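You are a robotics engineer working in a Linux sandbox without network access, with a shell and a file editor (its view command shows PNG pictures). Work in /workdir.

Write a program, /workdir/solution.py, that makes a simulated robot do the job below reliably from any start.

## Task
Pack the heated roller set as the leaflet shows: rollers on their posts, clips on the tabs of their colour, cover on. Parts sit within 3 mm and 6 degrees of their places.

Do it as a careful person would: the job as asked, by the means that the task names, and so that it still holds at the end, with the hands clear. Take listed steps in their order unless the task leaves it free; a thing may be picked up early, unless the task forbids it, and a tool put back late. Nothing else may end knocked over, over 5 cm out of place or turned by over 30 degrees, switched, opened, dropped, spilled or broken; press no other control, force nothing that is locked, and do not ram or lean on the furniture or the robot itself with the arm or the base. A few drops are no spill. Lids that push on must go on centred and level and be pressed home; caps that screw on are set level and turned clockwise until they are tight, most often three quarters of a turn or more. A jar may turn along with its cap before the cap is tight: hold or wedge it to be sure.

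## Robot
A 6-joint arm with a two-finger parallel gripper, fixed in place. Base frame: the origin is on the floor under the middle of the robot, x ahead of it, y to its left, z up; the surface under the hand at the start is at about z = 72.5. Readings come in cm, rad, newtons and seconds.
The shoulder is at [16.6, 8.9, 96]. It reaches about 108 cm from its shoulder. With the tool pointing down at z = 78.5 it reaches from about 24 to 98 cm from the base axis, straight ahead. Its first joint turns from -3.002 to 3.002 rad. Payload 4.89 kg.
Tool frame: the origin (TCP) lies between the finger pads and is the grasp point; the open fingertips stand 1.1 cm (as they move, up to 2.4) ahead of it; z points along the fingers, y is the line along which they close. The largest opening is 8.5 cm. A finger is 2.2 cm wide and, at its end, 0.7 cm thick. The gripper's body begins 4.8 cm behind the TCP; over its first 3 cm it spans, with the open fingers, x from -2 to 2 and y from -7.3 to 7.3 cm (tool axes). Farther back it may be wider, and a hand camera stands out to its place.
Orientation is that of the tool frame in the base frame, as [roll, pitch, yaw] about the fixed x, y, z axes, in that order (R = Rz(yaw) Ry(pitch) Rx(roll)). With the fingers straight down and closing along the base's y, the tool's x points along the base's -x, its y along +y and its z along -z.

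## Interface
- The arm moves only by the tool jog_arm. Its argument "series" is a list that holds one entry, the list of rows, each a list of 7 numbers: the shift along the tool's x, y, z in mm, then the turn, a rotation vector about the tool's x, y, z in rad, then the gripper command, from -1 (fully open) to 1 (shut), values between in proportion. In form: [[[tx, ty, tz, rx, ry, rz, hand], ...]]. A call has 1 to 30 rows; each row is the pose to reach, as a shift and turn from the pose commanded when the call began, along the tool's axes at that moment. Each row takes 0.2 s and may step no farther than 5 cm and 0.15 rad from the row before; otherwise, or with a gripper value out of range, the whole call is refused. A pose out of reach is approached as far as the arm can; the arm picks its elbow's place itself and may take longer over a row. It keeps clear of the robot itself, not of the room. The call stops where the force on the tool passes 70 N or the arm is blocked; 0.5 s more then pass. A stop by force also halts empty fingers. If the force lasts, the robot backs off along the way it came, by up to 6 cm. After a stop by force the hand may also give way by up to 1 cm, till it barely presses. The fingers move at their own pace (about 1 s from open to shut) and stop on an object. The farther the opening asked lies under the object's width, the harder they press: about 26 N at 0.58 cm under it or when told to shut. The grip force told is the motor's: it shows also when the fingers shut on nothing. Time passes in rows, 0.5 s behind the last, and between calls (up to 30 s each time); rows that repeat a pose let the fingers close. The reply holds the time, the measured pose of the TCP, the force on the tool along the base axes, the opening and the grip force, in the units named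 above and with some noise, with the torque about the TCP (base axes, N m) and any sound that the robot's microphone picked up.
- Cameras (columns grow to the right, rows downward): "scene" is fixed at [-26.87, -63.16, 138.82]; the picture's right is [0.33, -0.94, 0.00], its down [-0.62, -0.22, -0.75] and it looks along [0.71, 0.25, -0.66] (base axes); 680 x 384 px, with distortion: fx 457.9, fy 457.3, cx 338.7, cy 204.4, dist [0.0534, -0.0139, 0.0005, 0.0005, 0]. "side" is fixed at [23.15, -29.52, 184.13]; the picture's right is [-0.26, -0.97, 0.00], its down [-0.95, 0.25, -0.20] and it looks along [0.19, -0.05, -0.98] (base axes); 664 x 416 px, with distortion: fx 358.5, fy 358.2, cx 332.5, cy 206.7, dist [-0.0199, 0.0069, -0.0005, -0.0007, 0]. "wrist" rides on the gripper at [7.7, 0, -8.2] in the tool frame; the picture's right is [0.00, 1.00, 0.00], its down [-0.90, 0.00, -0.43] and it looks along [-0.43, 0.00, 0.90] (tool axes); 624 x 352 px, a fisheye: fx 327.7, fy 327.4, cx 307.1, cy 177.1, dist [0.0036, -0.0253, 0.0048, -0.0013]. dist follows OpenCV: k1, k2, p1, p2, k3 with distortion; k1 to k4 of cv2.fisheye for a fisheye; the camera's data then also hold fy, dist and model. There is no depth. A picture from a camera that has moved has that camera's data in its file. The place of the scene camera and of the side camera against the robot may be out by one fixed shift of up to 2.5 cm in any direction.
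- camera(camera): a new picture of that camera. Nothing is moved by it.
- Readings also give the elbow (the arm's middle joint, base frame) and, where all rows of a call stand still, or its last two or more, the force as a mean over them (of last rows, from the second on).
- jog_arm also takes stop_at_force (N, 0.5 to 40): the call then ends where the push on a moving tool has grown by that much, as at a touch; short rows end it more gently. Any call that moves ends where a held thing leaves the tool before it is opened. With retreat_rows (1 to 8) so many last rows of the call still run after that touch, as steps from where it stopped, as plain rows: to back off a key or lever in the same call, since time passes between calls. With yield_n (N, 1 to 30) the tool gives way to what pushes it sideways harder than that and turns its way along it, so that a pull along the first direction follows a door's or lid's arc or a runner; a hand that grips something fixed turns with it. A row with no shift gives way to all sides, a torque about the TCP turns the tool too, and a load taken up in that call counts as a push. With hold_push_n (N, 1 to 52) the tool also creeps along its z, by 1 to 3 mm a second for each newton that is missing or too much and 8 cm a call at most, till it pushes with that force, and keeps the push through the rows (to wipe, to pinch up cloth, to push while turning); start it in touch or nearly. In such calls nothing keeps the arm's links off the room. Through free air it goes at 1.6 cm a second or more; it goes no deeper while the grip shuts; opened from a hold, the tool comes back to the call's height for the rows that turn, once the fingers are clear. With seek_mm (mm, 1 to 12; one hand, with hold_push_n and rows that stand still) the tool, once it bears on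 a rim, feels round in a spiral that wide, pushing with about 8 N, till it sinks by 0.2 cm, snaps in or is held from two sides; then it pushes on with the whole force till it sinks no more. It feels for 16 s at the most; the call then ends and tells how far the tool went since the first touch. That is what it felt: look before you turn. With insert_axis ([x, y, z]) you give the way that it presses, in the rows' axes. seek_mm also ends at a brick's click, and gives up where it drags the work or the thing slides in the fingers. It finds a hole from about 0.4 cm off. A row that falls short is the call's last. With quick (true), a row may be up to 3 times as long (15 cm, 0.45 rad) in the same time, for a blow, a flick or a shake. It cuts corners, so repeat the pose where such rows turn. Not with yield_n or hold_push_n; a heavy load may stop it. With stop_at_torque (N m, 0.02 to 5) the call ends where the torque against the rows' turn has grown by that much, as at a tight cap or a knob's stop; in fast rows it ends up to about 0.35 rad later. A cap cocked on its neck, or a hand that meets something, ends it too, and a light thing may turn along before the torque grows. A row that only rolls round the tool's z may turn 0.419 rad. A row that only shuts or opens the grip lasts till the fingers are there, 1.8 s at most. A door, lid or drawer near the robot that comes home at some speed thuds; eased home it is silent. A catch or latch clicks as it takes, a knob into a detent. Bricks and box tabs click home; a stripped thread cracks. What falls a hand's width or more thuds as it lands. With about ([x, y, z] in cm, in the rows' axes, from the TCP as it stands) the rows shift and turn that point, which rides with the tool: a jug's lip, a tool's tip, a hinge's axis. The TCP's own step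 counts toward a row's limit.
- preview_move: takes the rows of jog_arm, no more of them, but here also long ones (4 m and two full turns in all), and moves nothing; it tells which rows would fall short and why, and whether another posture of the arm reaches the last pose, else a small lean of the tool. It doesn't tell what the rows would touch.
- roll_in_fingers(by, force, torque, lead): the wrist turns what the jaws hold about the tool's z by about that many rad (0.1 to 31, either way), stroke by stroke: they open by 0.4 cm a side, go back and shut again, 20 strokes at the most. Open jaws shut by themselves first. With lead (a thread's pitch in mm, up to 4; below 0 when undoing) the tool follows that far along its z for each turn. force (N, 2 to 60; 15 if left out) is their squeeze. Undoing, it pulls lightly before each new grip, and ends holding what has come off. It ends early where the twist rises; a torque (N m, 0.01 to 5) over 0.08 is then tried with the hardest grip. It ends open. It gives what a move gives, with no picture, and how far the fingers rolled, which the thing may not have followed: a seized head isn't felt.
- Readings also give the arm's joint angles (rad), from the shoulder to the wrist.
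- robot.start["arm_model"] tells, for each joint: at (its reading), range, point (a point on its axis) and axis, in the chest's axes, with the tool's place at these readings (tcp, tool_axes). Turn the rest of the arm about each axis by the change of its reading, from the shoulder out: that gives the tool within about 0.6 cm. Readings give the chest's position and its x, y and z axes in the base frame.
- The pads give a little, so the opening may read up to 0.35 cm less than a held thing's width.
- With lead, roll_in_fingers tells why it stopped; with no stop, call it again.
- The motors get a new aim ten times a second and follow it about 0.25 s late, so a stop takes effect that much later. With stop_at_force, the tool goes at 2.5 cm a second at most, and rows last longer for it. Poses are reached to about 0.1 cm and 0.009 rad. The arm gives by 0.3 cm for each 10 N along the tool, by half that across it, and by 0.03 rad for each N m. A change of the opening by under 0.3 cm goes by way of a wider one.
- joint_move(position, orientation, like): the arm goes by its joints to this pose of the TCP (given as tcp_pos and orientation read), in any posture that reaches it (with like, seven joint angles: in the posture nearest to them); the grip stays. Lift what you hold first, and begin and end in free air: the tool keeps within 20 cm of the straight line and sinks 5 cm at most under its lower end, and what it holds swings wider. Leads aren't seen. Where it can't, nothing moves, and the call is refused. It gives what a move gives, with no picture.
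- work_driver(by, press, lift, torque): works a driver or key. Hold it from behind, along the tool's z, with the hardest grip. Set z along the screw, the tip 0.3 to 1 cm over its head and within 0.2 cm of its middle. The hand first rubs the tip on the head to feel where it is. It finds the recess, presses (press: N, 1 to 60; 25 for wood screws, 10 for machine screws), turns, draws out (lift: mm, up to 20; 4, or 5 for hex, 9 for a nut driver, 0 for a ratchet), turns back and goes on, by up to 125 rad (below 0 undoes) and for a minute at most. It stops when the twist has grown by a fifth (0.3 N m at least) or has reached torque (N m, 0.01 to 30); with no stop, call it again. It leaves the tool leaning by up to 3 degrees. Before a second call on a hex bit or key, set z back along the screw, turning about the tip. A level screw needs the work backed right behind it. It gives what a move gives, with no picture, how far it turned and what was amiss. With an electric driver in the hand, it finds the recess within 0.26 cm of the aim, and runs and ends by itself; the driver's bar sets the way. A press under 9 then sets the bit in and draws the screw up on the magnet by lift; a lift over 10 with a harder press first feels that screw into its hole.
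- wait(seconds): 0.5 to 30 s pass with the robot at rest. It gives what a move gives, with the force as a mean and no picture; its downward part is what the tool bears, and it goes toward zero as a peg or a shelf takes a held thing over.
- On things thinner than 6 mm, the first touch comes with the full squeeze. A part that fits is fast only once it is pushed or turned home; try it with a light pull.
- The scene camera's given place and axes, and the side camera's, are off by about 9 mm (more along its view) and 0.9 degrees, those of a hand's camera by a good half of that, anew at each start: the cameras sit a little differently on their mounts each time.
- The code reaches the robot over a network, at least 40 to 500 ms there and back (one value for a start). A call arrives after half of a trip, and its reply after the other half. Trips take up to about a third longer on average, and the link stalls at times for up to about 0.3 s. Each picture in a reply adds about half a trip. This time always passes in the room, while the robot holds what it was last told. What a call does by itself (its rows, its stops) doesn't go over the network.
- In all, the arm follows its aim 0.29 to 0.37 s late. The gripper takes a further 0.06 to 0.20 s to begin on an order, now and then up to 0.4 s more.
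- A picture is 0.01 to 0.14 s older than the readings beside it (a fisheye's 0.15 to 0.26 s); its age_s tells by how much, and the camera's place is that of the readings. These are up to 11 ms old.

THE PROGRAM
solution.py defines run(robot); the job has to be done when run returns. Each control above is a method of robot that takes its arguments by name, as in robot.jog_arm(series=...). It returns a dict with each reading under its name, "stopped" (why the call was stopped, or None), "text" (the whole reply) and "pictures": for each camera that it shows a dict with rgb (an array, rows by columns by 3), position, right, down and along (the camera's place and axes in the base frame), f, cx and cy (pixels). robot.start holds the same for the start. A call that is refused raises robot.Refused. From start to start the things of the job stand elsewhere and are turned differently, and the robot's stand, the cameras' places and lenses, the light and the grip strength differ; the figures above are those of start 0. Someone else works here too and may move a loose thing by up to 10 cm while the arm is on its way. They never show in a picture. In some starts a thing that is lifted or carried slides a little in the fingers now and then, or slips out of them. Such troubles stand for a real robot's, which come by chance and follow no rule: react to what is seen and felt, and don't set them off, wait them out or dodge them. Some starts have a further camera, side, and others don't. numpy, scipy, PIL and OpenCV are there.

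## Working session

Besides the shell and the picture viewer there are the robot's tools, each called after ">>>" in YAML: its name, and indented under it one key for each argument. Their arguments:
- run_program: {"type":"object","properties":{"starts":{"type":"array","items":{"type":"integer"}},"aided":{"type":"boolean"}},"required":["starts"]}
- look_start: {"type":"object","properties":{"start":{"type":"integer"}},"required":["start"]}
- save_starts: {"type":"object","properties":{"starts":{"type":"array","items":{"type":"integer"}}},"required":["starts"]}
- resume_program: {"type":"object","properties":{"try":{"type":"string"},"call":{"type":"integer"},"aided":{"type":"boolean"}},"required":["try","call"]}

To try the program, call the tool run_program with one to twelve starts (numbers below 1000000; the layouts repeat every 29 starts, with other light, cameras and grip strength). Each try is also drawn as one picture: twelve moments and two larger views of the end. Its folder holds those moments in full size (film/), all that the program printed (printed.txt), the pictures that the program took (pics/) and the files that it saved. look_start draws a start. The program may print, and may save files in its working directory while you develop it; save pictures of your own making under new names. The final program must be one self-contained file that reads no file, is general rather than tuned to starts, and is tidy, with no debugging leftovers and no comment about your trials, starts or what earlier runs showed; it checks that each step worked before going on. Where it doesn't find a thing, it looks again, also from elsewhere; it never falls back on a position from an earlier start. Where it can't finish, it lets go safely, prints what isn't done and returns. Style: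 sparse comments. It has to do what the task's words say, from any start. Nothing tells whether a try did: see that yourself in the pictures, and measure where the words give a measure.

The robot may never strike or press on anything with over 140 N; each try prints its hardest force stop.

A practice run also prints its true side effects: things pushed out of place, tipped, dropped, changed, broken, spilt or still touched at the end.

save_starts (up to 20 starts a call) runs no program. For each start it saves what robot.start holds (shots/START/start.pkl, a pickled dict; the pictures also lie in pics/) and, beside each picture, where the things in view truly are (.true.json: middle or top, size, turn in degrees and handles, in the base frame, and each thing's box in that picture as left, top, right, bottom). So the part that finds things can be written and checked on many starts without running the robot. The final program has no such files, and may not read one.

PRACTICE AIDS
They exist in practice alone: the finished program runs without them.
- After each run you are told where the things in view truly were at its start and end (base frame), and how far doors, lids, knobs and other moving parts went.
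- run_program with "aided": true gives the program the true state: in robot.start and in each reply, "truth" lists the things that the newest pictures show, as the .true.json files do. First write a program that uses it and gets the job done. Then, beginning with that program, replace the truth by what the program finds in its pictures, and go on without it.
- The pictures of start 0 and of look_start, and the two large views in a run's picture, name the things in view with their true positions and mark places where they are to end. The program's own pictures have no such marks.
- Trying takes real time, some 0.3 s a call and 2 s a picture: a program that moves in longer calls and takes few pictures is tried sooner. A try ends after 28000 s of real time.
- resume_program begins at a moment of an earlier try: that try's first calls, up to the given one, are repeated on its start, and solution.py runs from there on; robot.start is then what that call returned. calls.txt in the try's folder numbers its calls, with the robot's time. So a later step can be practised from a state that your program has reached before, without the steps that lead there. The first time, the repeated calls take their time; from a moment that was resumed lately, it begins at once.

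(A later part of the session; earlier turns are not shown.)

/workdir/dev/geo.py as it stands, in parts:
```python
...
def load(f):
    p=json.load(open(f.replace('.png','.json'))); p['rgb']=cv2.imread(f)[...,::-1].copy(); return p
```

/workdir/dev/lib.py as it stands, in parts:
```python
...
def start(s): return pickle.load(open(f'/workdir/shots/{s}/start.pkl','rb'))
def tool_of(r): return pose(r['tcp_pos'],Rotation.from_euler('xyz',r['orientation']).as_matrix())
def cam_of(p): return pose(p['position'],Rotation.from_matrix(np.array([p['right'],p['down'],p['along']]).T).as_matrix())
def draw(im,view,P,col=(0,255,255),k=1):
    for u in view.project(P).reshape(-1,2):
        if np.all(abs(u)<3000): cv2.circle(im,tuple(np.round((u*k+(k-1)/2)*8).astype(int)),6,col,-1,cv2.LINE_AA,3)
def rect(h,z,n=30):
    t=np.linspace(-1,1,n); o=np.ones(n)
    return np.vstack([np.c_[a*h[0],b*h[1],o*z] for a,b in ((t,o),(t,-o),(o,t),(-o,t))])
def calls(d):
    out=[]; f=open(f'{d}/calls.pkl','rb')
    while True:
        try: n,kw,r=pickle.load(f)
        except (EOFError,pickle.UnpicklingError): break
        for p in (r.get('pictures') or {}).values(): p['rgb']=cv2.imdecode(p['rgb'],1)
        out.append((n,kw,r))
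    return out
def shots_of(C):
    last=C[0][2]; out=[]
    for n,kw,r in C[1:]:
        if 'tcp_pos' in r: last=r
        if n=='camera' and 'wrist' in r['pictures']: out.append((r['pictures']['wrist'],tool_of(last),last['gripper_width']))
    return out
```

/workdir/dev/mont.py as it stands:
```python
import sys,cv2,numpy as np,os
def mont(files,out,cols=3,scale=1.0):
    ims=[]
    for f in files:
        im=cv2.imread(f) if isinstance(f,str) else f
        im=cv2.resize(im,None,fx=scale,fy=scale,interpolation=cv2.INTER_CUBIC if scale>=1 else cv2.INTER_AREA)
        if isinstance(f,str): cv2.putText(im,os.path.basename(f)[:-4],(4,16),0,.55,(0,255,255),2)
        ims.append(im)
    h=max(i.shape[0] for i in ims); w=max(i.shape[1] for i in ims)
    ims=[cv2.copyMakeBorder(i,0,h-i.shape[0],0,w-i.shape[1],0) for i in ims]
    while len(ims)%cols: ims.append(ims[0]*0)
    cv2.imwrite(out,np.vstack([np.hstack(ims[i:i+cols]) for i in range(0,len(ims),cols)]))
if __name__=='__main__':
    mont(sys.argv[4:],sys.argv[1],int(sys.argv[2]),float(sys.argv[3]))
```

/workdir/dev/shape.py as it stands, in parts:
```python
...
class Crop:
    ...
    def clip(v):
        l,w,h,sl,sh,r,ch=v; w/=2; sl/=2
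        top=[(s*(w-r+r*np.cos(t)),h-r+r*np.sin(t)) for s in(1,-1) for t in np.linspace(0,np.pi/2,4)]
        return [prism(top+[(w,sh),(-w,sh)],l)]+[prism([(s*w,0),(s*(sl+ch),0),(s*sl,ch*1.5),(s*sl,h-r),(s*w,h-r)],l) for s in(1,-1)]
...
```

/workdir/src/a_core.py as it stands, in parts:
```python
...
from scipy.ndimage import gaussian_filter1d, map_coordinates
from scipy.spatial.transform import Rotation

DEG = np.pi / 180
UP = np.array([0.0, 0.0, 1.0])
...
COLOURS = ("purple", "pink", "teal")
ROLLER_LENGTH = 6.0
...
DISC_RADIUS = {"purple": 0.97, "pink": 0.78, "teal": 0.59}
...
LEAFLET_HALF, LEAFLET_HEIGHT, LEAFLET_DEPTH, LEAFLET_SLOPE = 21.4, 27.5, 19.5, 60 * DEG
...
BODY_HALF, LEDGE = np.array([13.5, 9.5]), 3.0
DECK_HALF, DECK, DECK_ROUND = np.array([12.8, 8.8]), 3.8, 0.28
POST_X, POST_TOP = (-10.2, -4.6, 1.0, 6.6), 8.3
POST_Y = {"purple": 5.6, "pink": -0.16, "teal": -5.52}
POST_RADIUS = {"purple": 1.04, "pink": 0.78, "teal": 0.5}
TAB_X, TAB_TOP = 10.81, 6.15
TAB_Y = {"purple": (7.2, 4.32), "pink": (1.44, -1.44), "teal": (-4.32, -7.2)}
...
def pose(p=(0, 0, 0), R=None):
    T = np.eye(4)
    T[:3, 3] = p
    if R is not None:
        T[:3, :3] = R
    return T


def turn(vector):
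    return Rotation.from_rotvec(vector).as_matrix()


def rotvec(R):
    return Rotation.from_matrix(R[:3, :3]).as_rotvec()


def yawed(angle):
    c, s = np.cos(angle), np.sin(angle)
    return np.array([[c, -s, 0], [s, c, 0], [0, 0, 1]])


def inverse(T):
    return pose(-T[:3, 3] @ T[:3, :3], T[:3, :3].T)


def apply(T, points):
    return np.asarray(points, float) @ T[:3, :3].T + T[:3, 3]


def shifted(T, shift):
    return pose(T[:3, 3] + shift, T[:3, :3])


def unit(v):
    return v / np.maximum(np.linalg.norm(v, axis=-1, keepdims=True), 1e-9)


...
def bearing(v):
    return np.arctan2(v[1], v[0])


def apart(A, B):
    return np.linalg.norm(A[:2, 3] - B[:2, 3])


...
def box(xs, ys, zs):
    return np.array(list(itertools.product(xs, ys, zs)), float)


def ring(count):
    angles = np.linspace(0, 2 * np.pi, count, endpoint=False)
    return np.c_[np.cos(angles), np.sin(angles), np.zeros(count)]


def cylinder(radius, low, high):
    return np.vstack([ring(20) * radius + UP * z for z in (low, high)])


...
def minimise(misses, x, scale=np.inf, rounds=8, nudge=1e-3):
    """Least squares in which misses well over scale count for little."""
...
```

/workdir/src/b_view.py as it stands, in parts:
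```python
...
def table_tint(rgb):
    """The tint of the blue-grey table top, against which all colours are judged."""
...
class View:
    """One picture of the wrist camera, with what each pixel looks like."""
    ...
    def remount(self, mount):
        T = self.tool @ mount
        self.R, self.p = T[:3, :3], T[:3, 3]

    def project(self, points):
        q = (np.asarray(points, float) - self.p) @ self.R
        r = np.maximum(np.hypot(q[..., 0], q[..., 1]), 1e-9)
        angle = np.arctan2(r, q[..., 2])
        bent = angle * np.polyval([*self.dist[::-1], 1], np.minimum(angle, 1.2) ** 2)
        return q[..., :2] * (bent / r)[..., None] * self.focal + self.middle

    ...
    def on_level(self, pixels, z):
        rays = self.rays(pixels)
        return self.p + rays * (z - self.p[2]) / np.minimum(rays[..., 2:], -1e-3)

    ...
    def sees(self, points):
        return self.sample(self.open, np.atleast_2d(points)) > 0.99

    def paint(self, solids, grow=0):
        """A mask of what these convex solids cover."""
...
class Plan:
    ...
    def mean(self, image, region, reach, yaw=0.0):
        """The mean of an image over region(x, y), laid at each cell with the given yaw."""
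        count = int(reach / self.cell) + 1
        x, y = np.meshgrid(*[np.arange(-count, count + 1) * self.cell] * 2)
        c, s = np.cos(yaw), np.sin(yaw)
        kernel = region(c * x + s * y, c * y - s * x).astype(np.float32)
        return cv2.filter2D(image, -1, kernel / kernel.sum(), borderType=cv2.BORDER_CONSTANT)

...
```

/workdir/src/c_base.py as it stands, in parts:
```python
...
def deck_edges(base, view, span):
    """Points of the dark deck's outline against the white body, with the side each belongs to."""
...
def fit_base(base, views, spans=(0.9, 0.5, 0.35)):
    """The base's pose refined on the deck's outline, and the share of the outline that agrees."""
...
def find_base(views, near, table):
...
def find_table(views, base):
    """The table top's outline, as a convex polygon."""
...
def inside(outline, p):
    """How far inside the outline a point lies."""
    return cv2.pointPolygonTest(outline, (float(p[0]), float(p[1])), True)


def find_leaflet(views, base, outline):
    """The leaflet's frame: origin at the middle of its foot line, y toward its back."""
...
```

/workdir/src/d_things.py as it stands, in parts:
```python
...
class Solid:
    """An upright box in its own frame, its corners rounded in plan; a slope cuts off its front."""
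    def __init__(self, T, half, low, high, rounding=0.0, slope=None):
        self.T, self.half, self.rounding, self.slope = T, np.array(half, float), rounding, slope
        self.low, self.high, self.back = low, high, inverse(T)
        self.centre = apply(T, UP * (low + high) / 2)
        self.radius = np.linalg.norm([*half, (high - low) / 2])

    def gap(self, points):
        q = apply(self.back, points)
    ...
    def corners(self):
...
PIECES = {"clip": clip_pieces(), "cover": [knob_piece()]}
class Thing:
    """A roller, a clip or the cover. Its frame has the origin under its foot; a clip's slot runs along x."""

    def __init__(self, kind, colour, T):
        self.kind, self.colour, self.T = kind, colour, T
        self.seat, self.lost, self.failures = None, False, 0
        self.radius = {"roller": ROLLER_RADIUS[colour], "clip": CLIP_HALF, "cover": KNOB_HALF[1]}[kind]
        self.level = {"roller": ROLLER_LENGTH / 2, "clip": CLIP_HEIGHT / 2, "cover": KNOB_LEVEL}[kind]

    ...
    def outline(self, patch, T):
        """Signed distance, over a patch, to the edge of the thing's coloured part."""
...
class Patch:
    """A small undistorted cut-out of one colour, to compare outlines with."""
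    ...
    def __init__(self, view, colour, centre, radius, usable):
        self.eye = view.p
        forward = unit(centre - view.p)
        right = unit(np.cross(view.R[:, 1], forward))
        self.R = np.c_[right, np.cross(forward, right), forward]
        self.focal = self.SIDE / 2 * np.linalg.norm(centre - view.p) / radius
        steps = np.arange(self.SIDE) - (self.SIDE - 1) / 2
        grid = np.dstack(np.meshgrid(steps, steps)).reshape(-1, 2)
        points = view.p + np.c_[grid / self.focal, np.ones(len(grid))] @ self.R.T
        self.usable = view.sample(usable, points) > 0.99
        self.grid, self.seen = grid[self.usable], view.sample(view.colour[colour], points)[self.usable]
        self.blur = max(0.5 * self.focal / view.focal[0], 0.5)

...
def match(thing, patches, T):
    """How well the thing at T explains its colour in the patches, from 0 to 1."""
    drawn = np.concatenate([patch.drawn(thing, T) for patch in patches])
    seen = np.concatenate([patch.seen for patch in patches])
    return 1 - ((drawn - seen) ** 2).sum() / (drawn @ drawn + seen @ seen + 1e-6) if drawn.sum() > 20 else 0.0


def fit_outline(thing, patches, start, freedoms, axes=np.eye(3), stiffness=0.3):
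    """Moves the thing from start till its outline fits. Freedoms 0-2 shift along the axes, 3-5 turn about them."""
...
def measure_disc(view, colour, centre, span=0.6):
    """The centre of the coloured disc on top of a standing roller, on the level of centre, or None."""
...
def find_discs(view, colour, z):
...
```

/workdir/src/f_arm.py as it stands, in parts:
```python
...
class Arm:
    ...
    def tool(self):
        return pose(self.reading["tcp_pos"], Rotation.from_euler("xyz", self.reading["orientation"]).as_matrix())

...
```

```bash
cd /workdir; cat > src/e_bench.py <<'EOF'


# ---------------------------------------------------------------- what is where

def calibrate(views, mount, table):
    """The camera's true mount and the table's height, from roller tops seen in several views."""
    for view in views:
        view.remount(mount)
    sightings = [(i, k, view.project(centre)) for i, view in enumerate(views) for k, colour in enumerate(COLOURS)
                 for centre in find_discs(view, colour, table + ROLLER_LENGTH)]
    if len(sightings) < 12:
        return mount, table, False
    shot, colour, pixels = map(np.array, zip(*sightings))
    tools = np.array([view.tool for view in views])[shot]
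    directions = np.array([views[i].rays(pixel) @ views[i].R for i, pixel in zip(shot, pixels)])

    def mounted(x):
        return mount @ pose(x[:3], turn(x[3:6] / 40))

    def spots(x):
        cameras = tools @ mounted(x)
        rays = np.einsum("nij,nj->ni", cameras[:, :3, :3], directions)
        reach = (table + x[6] + ROLLER_LENGTH - cameras[:, 2, 3]) / rays[:, 2]
        return cameras[:, :2, 3] + rays[:, :2] * reach[:, None], 0.01 + 0.0006 * reach / abs(rays[:, 2])

    x = np.zeros(7)
    for limit in (3.5, 2.5, 1.5, 0.8, 0.4):
        at, noise = spots(x)
        distance = cdist(at, at) + 99 * (colour[:, None] != colour)
        nearest = np.array([distance[:, shot == i].min(axis=1) for i in shot]).T
        mutual = (distance == nearest) & (distance == nearest.T) & (shot[:, None] < shot)
        a, b = np.nonzero(mutual & (distance < limit))
        spread = np.hypot(noise[a], noise[b])[:, None]

        def misses(x):
            at = spots(x)[0]
            return np.r_[((at[a] - at[b]) / spread).ravel(), x]

        x, left = minimise(misses, x, 4 * limit, rounds=12)
    return mounted(x), table + x[6], len(a) >= 20 and np.median(abs(left)) < 1


def resting_poses(thing, tumbled):
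    """Ways that a thing can rest on a level: its axes, the height of its middle, and a bonus for the usual one."""
    ways = [(np.eye(3), thing.level, 1 if thing.kind == "roller" else 4, 180, 0.03)]
    if tumbled and thing.kind != "cover":
        ways.append((turn([0, np.pi / 2, 0]), thing.radius, 8, 360, 0.0))
        ways.append((turn([np.pi, 0, 0]), thing.level, ways[0][2], 180, -0.03))
        if thing.kind == "clip":
            ways.append((turn([np.pi / 2, 0, 0]), thing.radius, 8, 360, 0.0))
    return [(yawed(k * span / count * DEG) @ R, height, bonus) for R, height, count, span, bonus in ways
            for k in range(count)]


class Seat:
    def __init__(self, kind, colour, x, y):
        self.kind, self.colour, self.local = kind, colour, pose((x, y, LEDGE if kind == "cover" else DECK))
        self.depth = {"clip": TAB_TOP - DECK, "roller": POST_TOP - DECK, "cover": DECK - LEDGE}[kind]

    def peg(self, base):
        T = base @ self.local
        if self.kind == "clip":
            return Solid(T, (0.4, 0.7), 0, self.depth)
        return Solid(T, [POST_RADIUS[self.colour]] * 2, 0, self.depth, POST_RADIUS[self.colour])


class Bench:
    """The table and everything on it, kept up to date from each picture."""

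    def __init__(self, base, outline, leaflet):
        self.base, self.outline, self.table = base, outline, base[2, 3]
        self.leaflet = Solid(leaflet @ pose((0, LEAFLET_DEPTH / 2, 0)), (LEAFLET_HALF + 0.3, LEAFLET_DEPTH / 2 + 0.2),
                             0, LEAFLET_HEIGHT, slope=LEAFLET_SLOPE)
        self.seats = ([Seat("clip", c, TAB_X, y) for c in COLOURS for y in TAB_Y[c]]
                      + [Seat("roller", c, x, POST_Y[c]) for c in COLOURS for x in POST_X[::-1]]
                      + [Seat("cover", "pink", 0, 0)])
        self.things = [Thing(seat.kind, seat.colour) for seat in self.seats]
        self.held = None
        sides = sorted(zip(outline, np.roll(outline, 1, axis=0)), key=lambda ends: np.linalg.norm(sum(ends)))
        self.walls = []
        for middle in ((a + b) / 2 for a, b in sides[1:]):
            out = unit(middle - outline.mean(axis=0))
            self.walls.append(Solid(pose((*(middle + 51 * out), 0), yawed(bearing(out))), (50, 150), 0, 250))

    def standing(self):
        return [thing for thing in self.things if thing.T is not None and thing is not self.held]

    def missing(self):
        return [thing for thing in self.things if thing.lost and thing is not self.held]

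    def body(self):
        return [Solid(self.base, BODY_HALF, 0, LEDGE), Solid(self.base, DECK_HALF, LEDGE, DECK)]

    def solids(self, without=None):
        taken = [thing.seat for thing in self.things]
        pegs = [seat.peg(self.base) for seat in self.seats[:-1] if seat not in taken]
        loose = [solid for thing in self.standing() if thing is not without for solid in thing.solids()]
        return self.body() + [self.leaflet] + self.walls + pegs + loose

    def move_base(self, base):
        for thing in self.standing():
            if thing.seat:
                thing.T = base @ inverse(self.base) @ thing.T
        self.base = base

    def tabs(self, colour):
        return [seat.peg(self.base) for seat in self.seats if seat.kind == "clip" and seat.colour == colour]

    def coloured(self, colour, without=None):
        """Known solids that show this colour."""
        return self.tabs(colour) + [thing.solids()[-1] for thing in self.standing()
                                    if thing.colour == colour and thing is not without and not thing.lost]

    def patch(self, view, thing, middle, radius=None):
        """A patch round middle, without what may hide the thing there or be mistaken for it."""
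        size = {"clip": 2.2, "roller": 3.6, "cover": 3.3}[thing.kind]
        line = middle + np.outer(np.arange(1.5, 30, 1.0), unit(view.p - middle))
        others = [solid for other in self.standing() if other is not thing and not other.lost
                  for solid in other.solids()[-1:]]
        fixed = [seat.peg(self.base) for seat in self.seats[:-1]] + [self.leaflet]
        hiding = [solid for solid in others + fixed + self.body() if middle[2] < solid.top
                  and solid.gap(line).min() < min(size, solid.gap(middle))]
        mask = view.paint([solid.corners() for solid in hiding + self.coloured(thing.colour, thing)], 2)
        return Patch(view, thing.colour, middle, radius or size + 0.8, view.open * (1 - mask))

    def support(self, view, pixel, thing, height):
        """The point at that height over the deck or the table which the pixel shows."""
        point = view.on_level(pixel, self.table + DECK + height)
        if thing.kind != "cover" and (abs(apply(inverse(self.base), point)[:2]) < DECK_HALF).all():
            return point
        return view.on_level(pixel, self.table + height)

    def identify(self, thing, views, pixel, tumbled):
        """The resting pose that best explains what the first view shows at the pixel, and how well."""
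        fits, patches = [], {}
        for R, height, bonus in resting_poses(thing, tumbled):
            middle = self.support(views[0], pixel, thing, height)
            if height not in patches:
                patches[height] = [self.patch(view, thing, middle, 4.6) for view in views]
            score, T = fit_outline(thing, patches[height], pose(middle - R[:, 2] * thing.level, R), (0, 1, 5))
            fits.append((score + bonus, T))
        return max(fits, key=lambda fit: fit[0])

    def discover(self, view, colour, tumbled):
        def wanted(kind=None):
            return [t for t in self.missing() if t.colour == colour and kind in (None, t.kind)]

        def found(kind, T):
            thing = min(wanted(kind), key=lambda t: 999 if t.T is None else apart(t.T, T))
            thing.T, thing.lost, thing.seat = T, False, None
            thing.range = np.linalg.norm(thing.middle - view.p)

        for centre in find_discs(view, colour, self.table + ROLLER_LENGTH) if wanted("roller") else []:
            T = pose(centre - UP * ROLLER_LENGTH)
            known = any(apart(t.T, T) < 2 for t in self.standing() if t.kind == "roller" and not t.lost)
            if wanted("roller") and not known and self.leaflet.gap(centre) > 0.5 and inside(self.outline, centre) > -1:
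                found("roller", T)
        tried = np.zeros_like(view.open)
        while wanted():
            grow = 2 + int(120 / (view.p[2] - self.table))
            known = view.paint([solid.corners() for solid in self.coloured(colour) + [self.leaflet]], grow)
            unexplained = (view.colour[colour] > 0.6) & (known + tried == 0) & (view.open > 0)
            count, labels, stats, centres = cv2.connectedComponentsWithStats(unexplained.astype(np.uint8))
            points = view.on_level(centres, self.table + 1.7)
            ranges = np.linalg.norm(points - view.p, axis=1)
            areas = stats[:, cv2.CC_STAT_AREA] * (ranges / view.focal[0]) ** 2
            blobs = [k for k in range(1, count) if areas[k] > 1.2 and ranges[k] < 1.6 * (view.p[2] - self.table)
                     and inside(self.outline, points[k]) > -6 and view.sees(points[k] + 2 * ring(8)).all()]
            if not blobs:
                return
            k = max(blobs, key=lambda k: areas[k])
            tried[labels == k] = 1
            kinds = [kind for kind in ("clip", "roller", "cover") if wanted(kind)]
            score, T, kind = max(((*self.identify(Thing(kind, colour), [view], centres[k], tumbled), kind)
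                                  for kind in kinds), key=lambda fit: fit[0])
            if score > (0.72 if tumbled else 0.85) and inside(self.outline, T[:3, 3]) > -2:
                found(kind, T)

    def confirm(self, thing, view, refit=False):
        """Checks a thing against a picture that shows it, and follows it if it has shifted."""
        distance = np.linalg.norm(thing.middle - view.p)
        if unit(view.p - thing.middle)[2] < 0.6 or not view.sees(thing.middle + 1.5 * ring(8)).any():
            return
        refit = refit or distance < 0.75 * thing.range
        if thing.kind == "roller" and thing.upright:
            top = apply(thing.T, UP * ROLLER_LENGTH)
            centre = measure_disc(view, thing.colour, top, 0.9)
            if centre is not None:
                if refit or np.linalg.norm(centre - top) > 0.3:
                    thing.T, thing.range = shifted(thing.T, centre - top), distance
                return
        patch = self.patch(view, thing, thing.middle)
        drawn = patch.drawn(thing, thing.T)
        whole = Patch(view, thing.colour, thing.middle, patch.radius, np.ones_like(view.open)).drawn(thing, thing.T)
        cover = self.things[-1]
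        line = thing.middle + np.outer(np.arange(0, 20), unit(view.p - thing.middle))
        veiled = thing is not cover and cover in self.standing() and cover.solids()[0].gap(line).min() < 1.5
        if drawn.sum() < 0.6 * whole.sum() or not view.sees(thing.middle)[0] or (veiled and not refit):
            return
        there = drawn @ patch.seen / (drawn @ drawn + 1e-6)
        if refit or there < 0.6:
            score, T = fit_outline(thing, [patch], thing.T, (0, 1, 5))
            if score > 0.82:
                thing.T, thing.range = T, distance
            elif there < 0.4 and not veiled:
                thing.lost = True

    def refresh(self, view, tumbled=True):
        for thing in self.standing():
            if not thing.lost and not thing.seat:
                self.confirm(thing, view)
        for colour in COLOURS:
            self.discover(view, colour, tumbled)
EOF
python - <<'EOF'
s=open('/workdir/src/d_things.py').read()
s=s.replace('''    def __init__(self, kind, colour, T):
        self.kind, self.colour, self.T = kind, colour, T
        self.seat, self.lost, self.failures = None, False, 0''','''    def __init__(self, kind, colour):
        self.kind, self.colour = kind, colour
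        self.T, self.seat, self.lost, self.range, self.failures = None, None, True, np.inf, 0''')
s=s.replace('''        self.radius = np.linalg.norm([*half, (high - low) / 2])
''','''        self.radius = np.linalg.norm([*half, (high - low) / 2])
        self.top = self.centre[2] + abs(T[2, :3]) @ [*half, (high - low) / 2]
''')
s=s.replace("        self.eye = view.p\n","        self.eye, self.radius = view.p, radius\n")
open('/workdir/src/d_things.py','w').write(s)
s=open('/workdir/src/a_core.py').read()
s=s.replace("from scipy.spatial.transform","from scipy.spatial.distance import cdist\nfrom scipy.spatial.transform")
open('/workdir/src/a_core.py','w').write(s)
EOF
cat >> dev/lib.py <<'EOF'
import json
COL={'large':'purple','medium':'pink','small':'teal'}
def truth(s): return json.load(open(f'/workdir/shots/{s%29}/pics/000_side.true.json'))['things']
def overlay(view,bench,k=1):
    im=cv2.resize(view.rgb[...,::-1],None,fx=k,fy=k,interpolation=cv2.INTER_CUBIC)
    for t in bench.standing():
        for P in ([apply(t.T,p) for p in PIECES[t.kind]] if t.kind!='roller' else [t.solids()[0].corners()])+([t.solids()[0].corners()] if t.kind=='cover' else []):
            if ((P-view.p)@view.R[:,2]).min()>1:
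                h=cv2.convexHull(np.round((view.project(P)*k+(k-1)/2)*8).astype('i4')); cv2.polylines(im,[h],True,(0,0,255) if t.lost else (0,255,255),1,cv2.LINE_AA,3)
    draw(im,view,apply(bench.base,rect(DECK_HALF,DECK)),(0,255,0),k)
    return im
EOF
cat > dev/t4.py <<'EOF'
from lib import *
ims=[]
for s in map(int,sys.argv[1:]):
    C=calls(f'../runs/006_start{s}'); S=C[0][2]; M=inverse(tool_of(S))@cam_of(S['pictures']['wrist'])
    sh=shots_of(C); tint=table_tint(sh[0][0]['rgb']); V=[View(p,T,w,M,tint) for p,T,w in sh]
    b=find_base(V[:1],V[0].on_level(V[0].middle,72.5),72.5)
    M2,z,ok=calibrate(V,M,72.5); D=inverse(M)@M2
    for v in V: v.remount(M2)
    b[2,3]=z; b,sh_=fit_base(b,V,(1.5,.9,.5,.35))
    o=find_table(V,b); B=Bench(b,o,find_leaflet(V,b,o)); t=time.time()
    for v in V: B.refresh(v,False)
    er=[]
    for tr in truth(s):
        kind='clip' if 'clip' in tr['name'] else 'roller'
        th=min([x for x in B.standing() if x.kind==kind],key=lambda x:np.linalg.norm(x.middle-tr['centre']))
        er.append(np.linalg.norm((th.middle-tr['centre'])[:2]) if kind=='roller' else (round(float(np.linalg.norm((th.middle-tr['centre'])[:2])),2),round((bearing(th.T[:,0])/DEG-tr['yaw'])%180-90)))
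    print(s,ok,D[:3,3],rotvec(D)/DEG,'z %.2f'%z,'base',b[:2,3],'%.2f %.2f'%(bearing(b[:,0])/DEG,sh_),'roll %.2f %.2f'%(np.median(er[:12]),max(er[:12])),er[12:],[str(x) for x in B.missing()],'%.1f'%(time.time()-t))
    ims.append(overlay(V[2],B))
mont(ims[:12],'/workdir/view/a.png',3,1)
EOF
cd dev; python t4.py 0 1 2 3 4 5 6 7 8 9 10 11
```

```text
0 False [0.4  0.72 0.47] [-0.01  0.15 -0.1 ] z 72.39 base [ 55.54 -34.26] -134.94 0.81 roll 0.08 0.12 [(0.1, 4), (0.42, -13), (0.12, 4), (0.11, 3)] ['a teal clip'] 6.7
1 True [ 0.11  0.71 -0.4 ] [0.41 0.2  0.65] z 73.00 base [ 48.08 -48.53] -135.32 0.66 roll 0.45 0.53 [(0.34, 0), (0.43, -3), (0.29, 0), (0.26, -1)] [] 5.3
2 False [ 0.51 -0.2  -0.96] [ 0.19 -0.18 -0.17] z 72.69 base [ 62.46 -48.23] -134.92 0.56 roll 0.25 0.62 [(0.23, 4), (0.22, -4), (0.24, -6), (0.34, 0)] [] 5.1
3 True [ 1.04  0.59 -0.24] [-0.21 -0.46  0.05] z 72.69 base [ 55.38 -41.26] -135.03 0.73 roll 0.15 0.31 [(0.17, 4), (0.12, -3), (0.06, 0), (0.15, 6)] [] 5.6
4 False [-0.52  0.04  0.61] [-0.2   0.49 -0.42] z 72.40 base [ 51.92 -37.67] -134.93 0.74 roll 0.18 0.22 [(0.15, -4), (0.26, 8), (0.04, -1), (0.18, 3)] [] 4.8
5 True [-0.06  0.29  0.77] [-0.41  0.03 -0.05] z 72.46 base [ 48.62 -41.39] -134.86 0.72 roll 0.22 0.29 [(0.2, -1), (0.13, -4), (0.1, -1), (0.22, 0)] [] 5.4
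6 False [ 0.03 -0.08  0.28] [-0.24 -0.37  0.18] z 72.63 base [ 59.02 -51.99] -135.03 0.53 roll 0.09 9.47 [(0.1, 0), (0.18, -5), (0.09, 90), (0.09, 4)] [] 5.9
7 True [-0.35  0.1  -0.14] [0.48 0.09 0.08] z 72.47 base [ 48.34 -41.32] -134.98 0.75 roll 0.10 0.17 [(0.09, 8), (0.11, 0), (0.18, -81), (0.13, 3)] [] 6.2
8 True [0.05 0.31 0.04] [-0.08  0.25  0.34] z 72.61 base [ 48.45 -41.31] -134.93 0.80 roll 0.07 5.05 [(0.07, -3), (0.08, -1), (0.09, -3), (0.17, -2)] ['a teal clip'] 4.5
9 True [-0.29  0.17 -0.94] [ 0.47  0.1  -0.77] z 72.36 base [ 55.57 -48.55] -135.01 0.62 roll 0.17 0.35 [(0.15, -3), (0.12, 1), (9.16, -62), (8.58, -70)] ['a pink clip', 'a pink clip'] 5.7
10 False [-0.46 -0.25 -0.76] [ 0.06 -0.05 -0.26] z 72.42 base [ 55.44 -41.48] -135.02 0.62 roll 0.14 0.19 [(0.1, 5), (0.25, -4), (0.04, -6), (0.09, -3)] [] 6.2
11 False [0.13 0.23 0.35] [ 0.38 -0.41  0.06] z 72.61 base [ 55.57 -41.32] -134.91 0.76 roll 0.12 0.16 [(0.1, 4), (0.08, 0), (0.12, -87), (0.07, -1)] ['a teal clip'] 6.4
```

View /workdir/view/a.png

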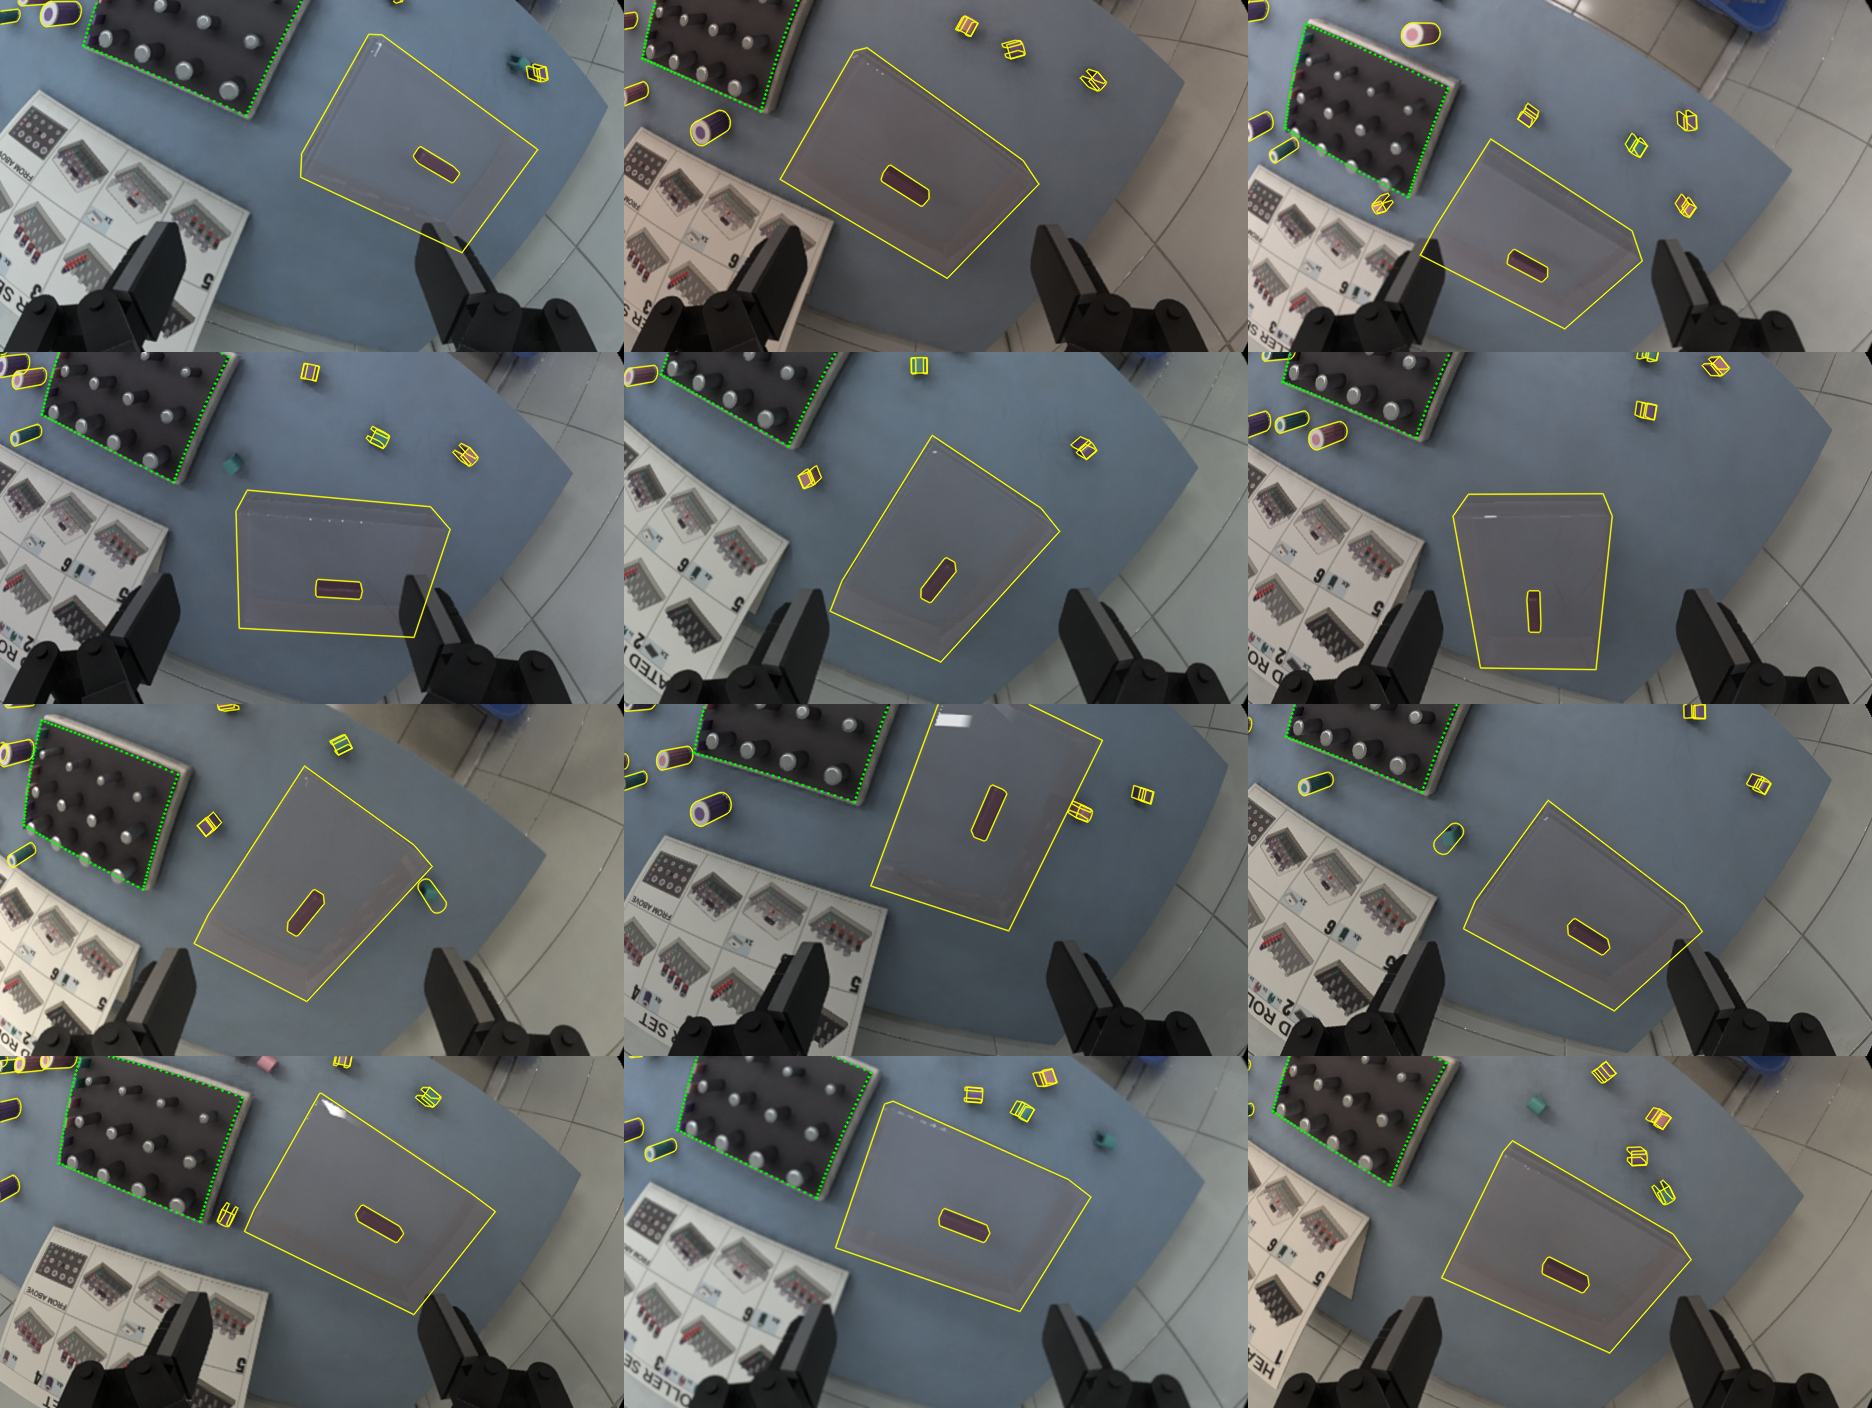

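```bash
cd /workdir; python - <<'EOF'
s=open('/workdir/src/d_things.py').read()
s=s.replace('''    drawn = np.concatenate([patch.drawn(thing, T) for patch in patches])
    seen = np.concatenate([patch.seen for patch in patches])
''','''    near = np.concatenate([thing.outline(patch, T) < 0.8 * patch.SIDE / 2 / patch.radius for patch in patches])
    drawn = np.concatenate([patch.drawn(thing, T) for patch in patches])[near]
    seen = np.concatenate([patch.seen for patch in patches])[near]
''')
open('/workdir/src/d_things.py','w').write(s)
EOF
cat > dev/t5.py <<'EOF'
from lib import *
L4=pickle.load(open('../runs/004_start0/log.pkl','rb')); L=pickle.load(open('../runs/005_start0/log.pkl','rb'))
S=start(0); M=inverse(tool_of(S))@cam_of(S['pictures']['wrist']); tint=table_tint(L4[0]['pic']['rgb'])
V=[View(l['pic'],pose(l['p'],l['R']),l['w'],M,tint) for l in L4[:33]]
M2,z,ok=calibrate(V,M,72.5); print(ok,z,M2[:3,3],(inverse(M)@M2)[:3,3],rotvec(inverse(M)@M2)/DEG)
for v in V: v.remount(M2)
b=pose((55.5,-34.3,z),yawed(-135*DEG))
b,sh=fit_base(b,V[:14]); print(b[:3,3],bearing(b[:,0])/DEG,sh)
W=[View(l['pic'],pose(l['p'],l['R']),l['w'],M2,tint) for l in L]
for v in V[:18]+[w for w,l in zip(W,L) if l['tag'] in('hover','after')]:
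    b1,sh=fit_base(b,[v]); D=inverse(b)@b1; print(D[:2,3].round(3),'%.2f %.2f'%(bearing(D[:,0])/DEG,sh),end=' | ')
print()
B=Bench(b,np.array([[0,0],[100,0],[100,100],[0,100]],'f4'),pose((200,0,0)))
ims=[]
for i,kind,c,zz in ((1,'clip','purple',3.5),(2,'clip','purple',3.5),(3,'clip','purple',3.5),(7,'roller','purple',5.3),(8,'roller','purple',5.3),(11,'roller','purple',5.3),(12,'roller','purple',5.3),(15,'roller','pink',5.3),(16,'roller','pink',5.3),(19,'roller','teal',5.3),(20,'roller','teal',5.3),(23,'roller','teal',5.3),(24,'roller','teal',5.3),(27,'cover','pink',10.4),(28,'cover','pink',10.4),(29,'cover','pink',10.4)):
    v=W[i]; th=Thing(kind,c); H=pose((0,0,zz),np.diag([-1.,1,-1])); T=v.tool@H
    p=B.patch(v,th,apply(T,UP*th.level),{'clip':2.6,'roller':3.6,'cover':3.6}[kind]); t=time.time()
    sc,T2=fit_outline(th,[p],T,(0,2,4),v.tool[:3,:3]); D=inverse(H)@inverse(v.tool)@T2
    print(i,kind,c,'%.3f %.3f'%(match(th,[p],T),sc),D[:3,3],'%.1f'%(rotvec(D)[1]/DEG),'%.2f'%(time.time()-t))
    im=np.full((56*56,3),(80,0,0),'u1'); im[p.usable]=(p.seen[:,None]*255); d=np.full(56*56,9.); d[p.usable]=th.outline(p,T2)
    im=cv2.resize(im.reshape(56,56,3),None,fx=4,fy=4,interpolation=cv2.INTER_LINEAR); d=cv2.resize(d.reshape(56,56),None,fx=4,fy=4); im[abs(d)<.15]=(0,0,255); ims.append(im)
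mont(ims,'/workdir/view/a.png',8,1)
EOF
cd dev; python t5.py
```

```text
True 72.53994719125433 [ 6.94  0.26 -8.  ] [0.31 0.62 0.32] [-0.13  0.18 -0.08]
[ 55.51 -34.29  72.54] -134.98787177993438 0.7148362235067437
[0.03 0.01] -0.01 0.89 | [-0.01  0.02] 0.02 0.60 | [-0.01 -0.02] -0.04 0.74 | [-0.02  0.01] 0.09 0.49 | [ 0.06 -0.01] 0.11 0.70 | [-0.01 -0.01] -0.07 0.52 | [-0.01 -0.  ] -0.03 0.96 | [ 0.02 -0.02] 0.06 0.83 | [-0.03  0.01] -0.01 0.80 | [-0.01  0.03] 0.01 0.82 | [-0.04  0.  ] 0.04 0.94 | [0.05 0.01] -0.03 0.69 | [ 0.04 -0.04] -0.06 0.61 | [-0.05 -0.  ] -0.14 0.40 | [ 0.05 -0.04] 0.09 0.88 | [ 0.02 -0.04] 0.06 0.59 | [ 0.04 -0.05] -0.05 0.79 | [ 0.01 -0.01] -0.01 0.87 | [0.04 0.02] -0.05 0.60 | [0.02 0.03] -0.05 0.73 | [0.02 0.  ] 0.07 0.73 | [0.06 0.01] 0.11 0.78 | [-0.01 -0.01] 0.13 0.61 | [ 0.02 -0.  ] 0.08 0.70 | [ 0.05 -0.02] 0.06 0.81 | [ 0.06 -0.04] 0.03 0.79 | [ 0.03 -0.02] 0.01 0.91 | [ 0.03 -0.02] 0.03 0.81 | [-0.01 -0.02] -0.01 0.77 | [0.02 0.01] 0.02 0.83 | [0.   0.08] -0.03 0.00 | [0. 0.] 0.00 0.00 | [0. 0.] 0.00 0.00 | 
1 clip purple 0.983 0.987 [ 0.22 -0.   -0.21] -0.1 0.03
2 clip purple 0.970 0.978 [ 0.2   0.   -0.22] 1.4 0.03
3 clip purple 0.968 0.976 [ 0.11 -0.   -0.36] 4.6 0.03
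7 roller purple 0.980 0.989 [ 0.14 -0.    0.08] -2.2 0.07
8 roller purple 0.982 0.989 [0.1  0.   0.12] -2.1 0.06
11 roller purple 0.975 0.987 [0.21 0.   0.07] -2.2 0.06
12 roller purple 0.975 0.987 [0.19 0.   0.09] -2.1 0.08
15 roller pink 0.979 0.989 [0.1  0.   0.12] -2.4 0.08
16 roller pink 0.974 0.983 [0.05 0.   0.17] -2.3 0.07
19 roller teal 0.950 0.983 [0.06 0.   0.04] -2.6 0.07
20 roller teal 0.954 0.988 [-0.04 -0.    0.18] -2.7 0.06
23 roller teal 0.946 0.983 [ 0.23  0.   -0.09] -3.1 0.06
24 roller teal 0.953 0.986 [ 0.15  0.   -0.  ] -3.0 0.09
27 cover pink 0.981 0.992 [ 1.2   0.   -0.18] -6.3 0.02
28 cover pink 0.978 0.990 [ 1.3   0.   -0.22] -6.8 0.02
29 cover pink 0.983 0.993 [ 1.21  0.   -0.12] -6.6 0.02
```

View /workdir/view/a.png

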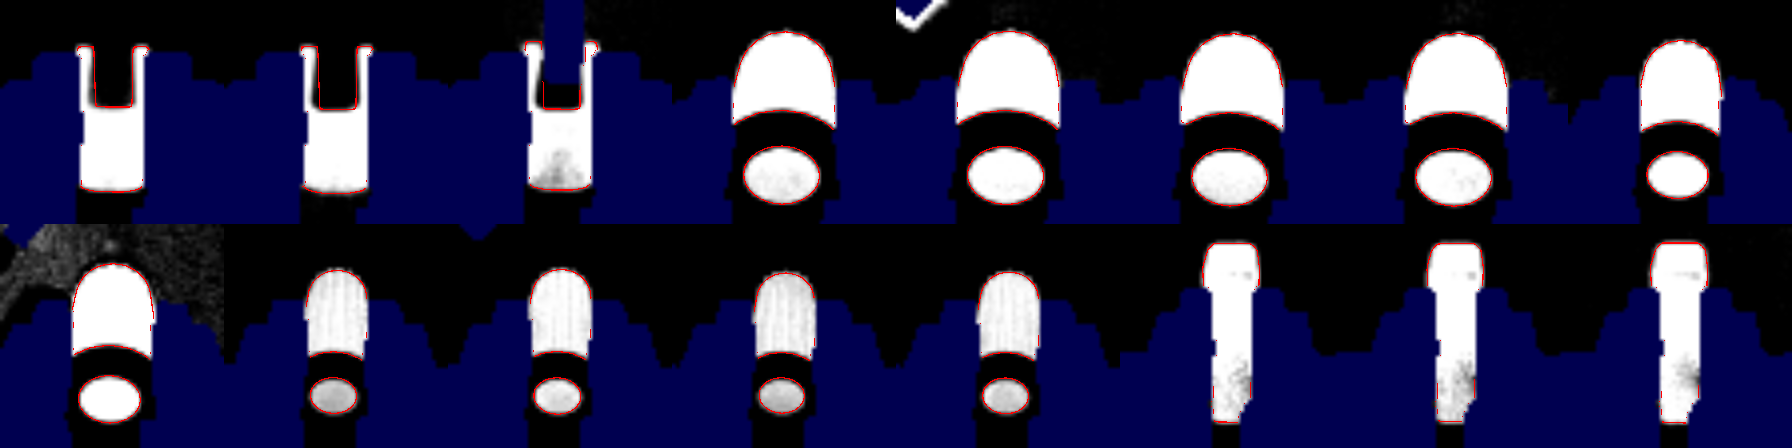

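```bash
cd /workdir; cat > dev/t6.py <<'EOF'
from lib import *
import lib
L4=pickle.load(open('../runs/004_start0/log.pkl','rb')); L=pickle.load(open('../runs/005_start0/log.pkl','rb'))
S=start(0); M=inverse(tool_of(S))@cam_of(S['pictures']['wrist']); tint=table_tint(L4[0]['pic']['rgb'])
V=[View(l['pic'],pose(l['p'],l['R']),l['w'],M,tint) for l in L4[:33]]
M2,z,ok=calibrate(V,M,72.5)
for v in V: v.remount(M2)
W=[View(l['pic'],pose(l['p'],l['R']),l['w'],M2,tint) for l in L]
b,sh=fit_base(pose((55.5,-34.3,z),yawed(-135*DEG)),V[:14])
B=Bench(b,np.array([[0,0],[100,0],[100,100],[0,100]],'f4'),pose((200,0,0)))
Patch.SIDE=90
def sig(p,d,g): return 1/(1+np.exp(np.clip((d-g*p.focal/328)/p.blur,-30,30)))-p.seen
np.set_printoptions(precision=3)
# rollers: pre view and closed view share the height; x,y free in the closed one
for c,pairs in (('purple',((6,7),(10,11))),('pink',((14,15),)),('teal',((18,19),(22,23)))):
    th=Thing('roller',c); P=[];C=[]
    for i,j in pairs:
        for k in (i,j):
            c0=measure_disc(W[k],c,np.r_[W[j].tool[:2,3],z+6],.9); C.append(c0-UP*6); P.append(B.patch(W[k],th,c0-UP*3,3.6))
            print(k,(c0-W[j].tool[:3,3])@W[j].tool[:3,:3],end=' ')
    def f(x):
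        out=[]
        for p,c0 in zip(P,C):
            body=p.distance(c0+cylinder(th.radius-x[0],x[1],6-x[2])); body=np.maximum(body,-p.distance(c0+cylinder(th.radius,6-x[2],6)))
            out.append(sig(p,np.minimum(body,p.distance(c0+ring(20)*x[3]+UP*(6+x[4]))),0))
        return np.concatenate(out)
    print(c,minimise(f,[.04,.3,.3,DISC_RADIUS[c],0],nudge=.003,rounds=15)[0])
def clipp(v):
    l,w,h,sl,sh,r=v
    pr=lambda prof:np.array([(x,y,z) for y,z in prof for x in (-l,l)])
    return [pr([(s*(w-r+r*np.cos(a)),h-r+r*np.sin(a)) for s in(1,-1) for a in np.linspace(0,np.pi/2,4)]+[(w,sh),(-w,sh)])]+[pr([(s*y,z) for y in (sl,w) for z in (0,max(h-r,sh))]) for s in(1,-1)]
th=Thing('clip','purple'); m=np.array([46.4,-20.7,z+1.7]); P=[B.patch(v,th,m,2.8) for v in V[18:24]+W[:2]]
f=lambda x:np.concatenate([sig(p,np.min([p.distance(apply(pose((x[0],x[1],z),yawed(x[2])),q)) for q in clipp(x[3:9])],0),x[9]*0) for p in P])
print('clip',minimise(f,[46.4,-20.7,-9*DEG,.9,.9,3.4,.5,2.7,.6,0],nudge=.003,rounds=15)[0])
def knob(v):
    x,y,z,r,lv=v; d=unit(np.array([(1,0,0),(0,1,0),(0,0,1),(1,1,0),(1,0,1),(0,1,1),(1,1,1)],float))
    return np.vstack([s*(np.array([x,y,z])-r+r*d) for s in box((1,-1),(1,-1),(1,-1))])+UP*lv
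th=Thing('cover','pink'); m=np.array([82.13,-11.27,z+8.7]); P=[B.patch(v,th,m,3.8) for v in V[26:32]+W[26:28]]
f=lambda x:np.concatenate([sig(p,p.distance(apply(pose((x[0],x[1],z),yawed(x[2])),knob(x[3:8]))),0) for p in P])
x=minimise(f,[82.13,-11.27,45*DEG,2.9,.78,1.05,.2,8.73],nudge=.003,rounds=15)[0]; print('knob',x)
# deck
rows=[]
for v in V[:18]+[w for w,l in zip(W[:26],L) if l['tag'] in('hover','after')]:
    pts,n,o,_=deck_edges(b,v,.35); eye=apply(inverse(b),v.p); r=(apply(inverse(b),pts)*n).sum(1)-o
    for k,nn in enumerate(((1,0,0),(-1,0,0),(0,1,0),(0,-1,0))):
        m=(n@nn>.5)
        if m.sum()>15: rows.append((k,(DECK_HALF[k//2]-eye@nn)/(eye[2]-DECK),eye[2],np.median(r[m]),np.median(abs(r[m]-np.median(r[m])))))
rows=np.array(rows)
for k in range(4):
    q=rows[rows[:,0]==k]; q=q[q[:,1].argsort()]; print(k,' '.join('%.2f:%d'%(a[1],a[3]*100) for a in q))
EOF
cd dev; python t6.py
```

```text
6 [ 0.022 -0.018 -0.68 ] Traceback (most recent call last):
  File "/workdir/dev/t6.py", line 19, in <module>
    c0=measure_disc(W[k],c,np.r_[W[j].tool[:2,3],z+6],.9); C.append(c0-UP*6); P.append(B.patch(W[k],th,c0-UP*3,3.6))
                                                                    ~~^~~~~
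TypeError: unsupported operand type(s) for -: 'NoneType' and 'float'
```

```bash
cd /workdir/dev; python - <<'EOF'
s=open('t6.py').read()
s=s.replace("c0=measure_disc(W[k],c,np.r_[W[j].tool[:2,3],z+6],.9); C.append","c0=measure_disc(W[k],c,np.r_[W[j].tool[:2,3],z+6],.9) if k==i else c0-W[j].tool[:3,1]*((c0-W[j].tool[:3,3])@W[j].tool[:3,1]); C.append")
open('t6.py','w').write(s)
EOF
python t6.py
```

```text
6 [ 0.022 -0.018 -0.68 ] 7 [ 0.022  0.    -0.68 ] 10 [-0.052  0.058 -0.69 ] 11 [-0.052  0.    -0.69 ] purple [0.061 0.651 0.451 0.961 0.029]
14 [-0.021  0.024 -0.66 ] 15 [-0.021  0.    -0.66 ] pink [ 0.033  0.6    0.463  0.785 -0.003]
18 [ 0.143  0.109 -0.662] 19 [ 0.143 -0.    -0.662] 22 [ 0.004 -0.022 -0.53 ] 23 [ 0.004  0.    -0.53 ] teal [0.091 0.691 0.476 0.578 0.026]
clip [ 46.439 -20.731  -0.157   0.867   0.866   3.384   0.538   2.717   0.6     0.   ]
knob [ 82.161 -11.274   0.79    2.942   0.733   1.066   0.323   8.71 ]
0 -0.68:2 -0.44:5 -0.24:4 0.05:6 0.05:3 0.06:2 0.06:5 0.07:7 0.08:3 0.12:5 0.16:4 0.22:3 0.26:4 0.32:3 0.36:4 0.38:0 0.42:3 0.44:1 0.45:-2 0.52:9 0.54:-2 0.80:0
1 -0.71:5 -0.05:1 0.19:2 0.22:-2 0.30:6 0.31:2 0.34:3 0.36:-2 0.36:2 0.38:1 0.44:-4 0.55:-1 0.84:0 0.86:0 1.00:1 1.04:4 1.09:-4 1.20:0 1.22:3
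2 0.22:3 0.29:1 0.31:2 0.33:0 0.35:3 0.36:3 0.37:4 0.38:2 0.38:0 0.43:5 0.43:0 0.45:3 0.50:0 0.54:3 0.55:2 0.58:0 0.58:1 0.65:-1 0.86:2 0.87:9 0.88:3 0.90:2 1.49:-3 1.67:-1
3 -0.82:4 -0.48:4 -0.15:3 -0.10:2 -0.09:2 -0.08:2 -0.08:0 -0.04:2 0.09:3 0.16:4 0.17:1 0.19:2 0.21:1 0.22:2 0.25:1 0.27:6 0.28:0 0.29:0 0.30:0 0.36:5 0.42:2 0.42:1 0.44:4 0.50:0 0.50:3
```

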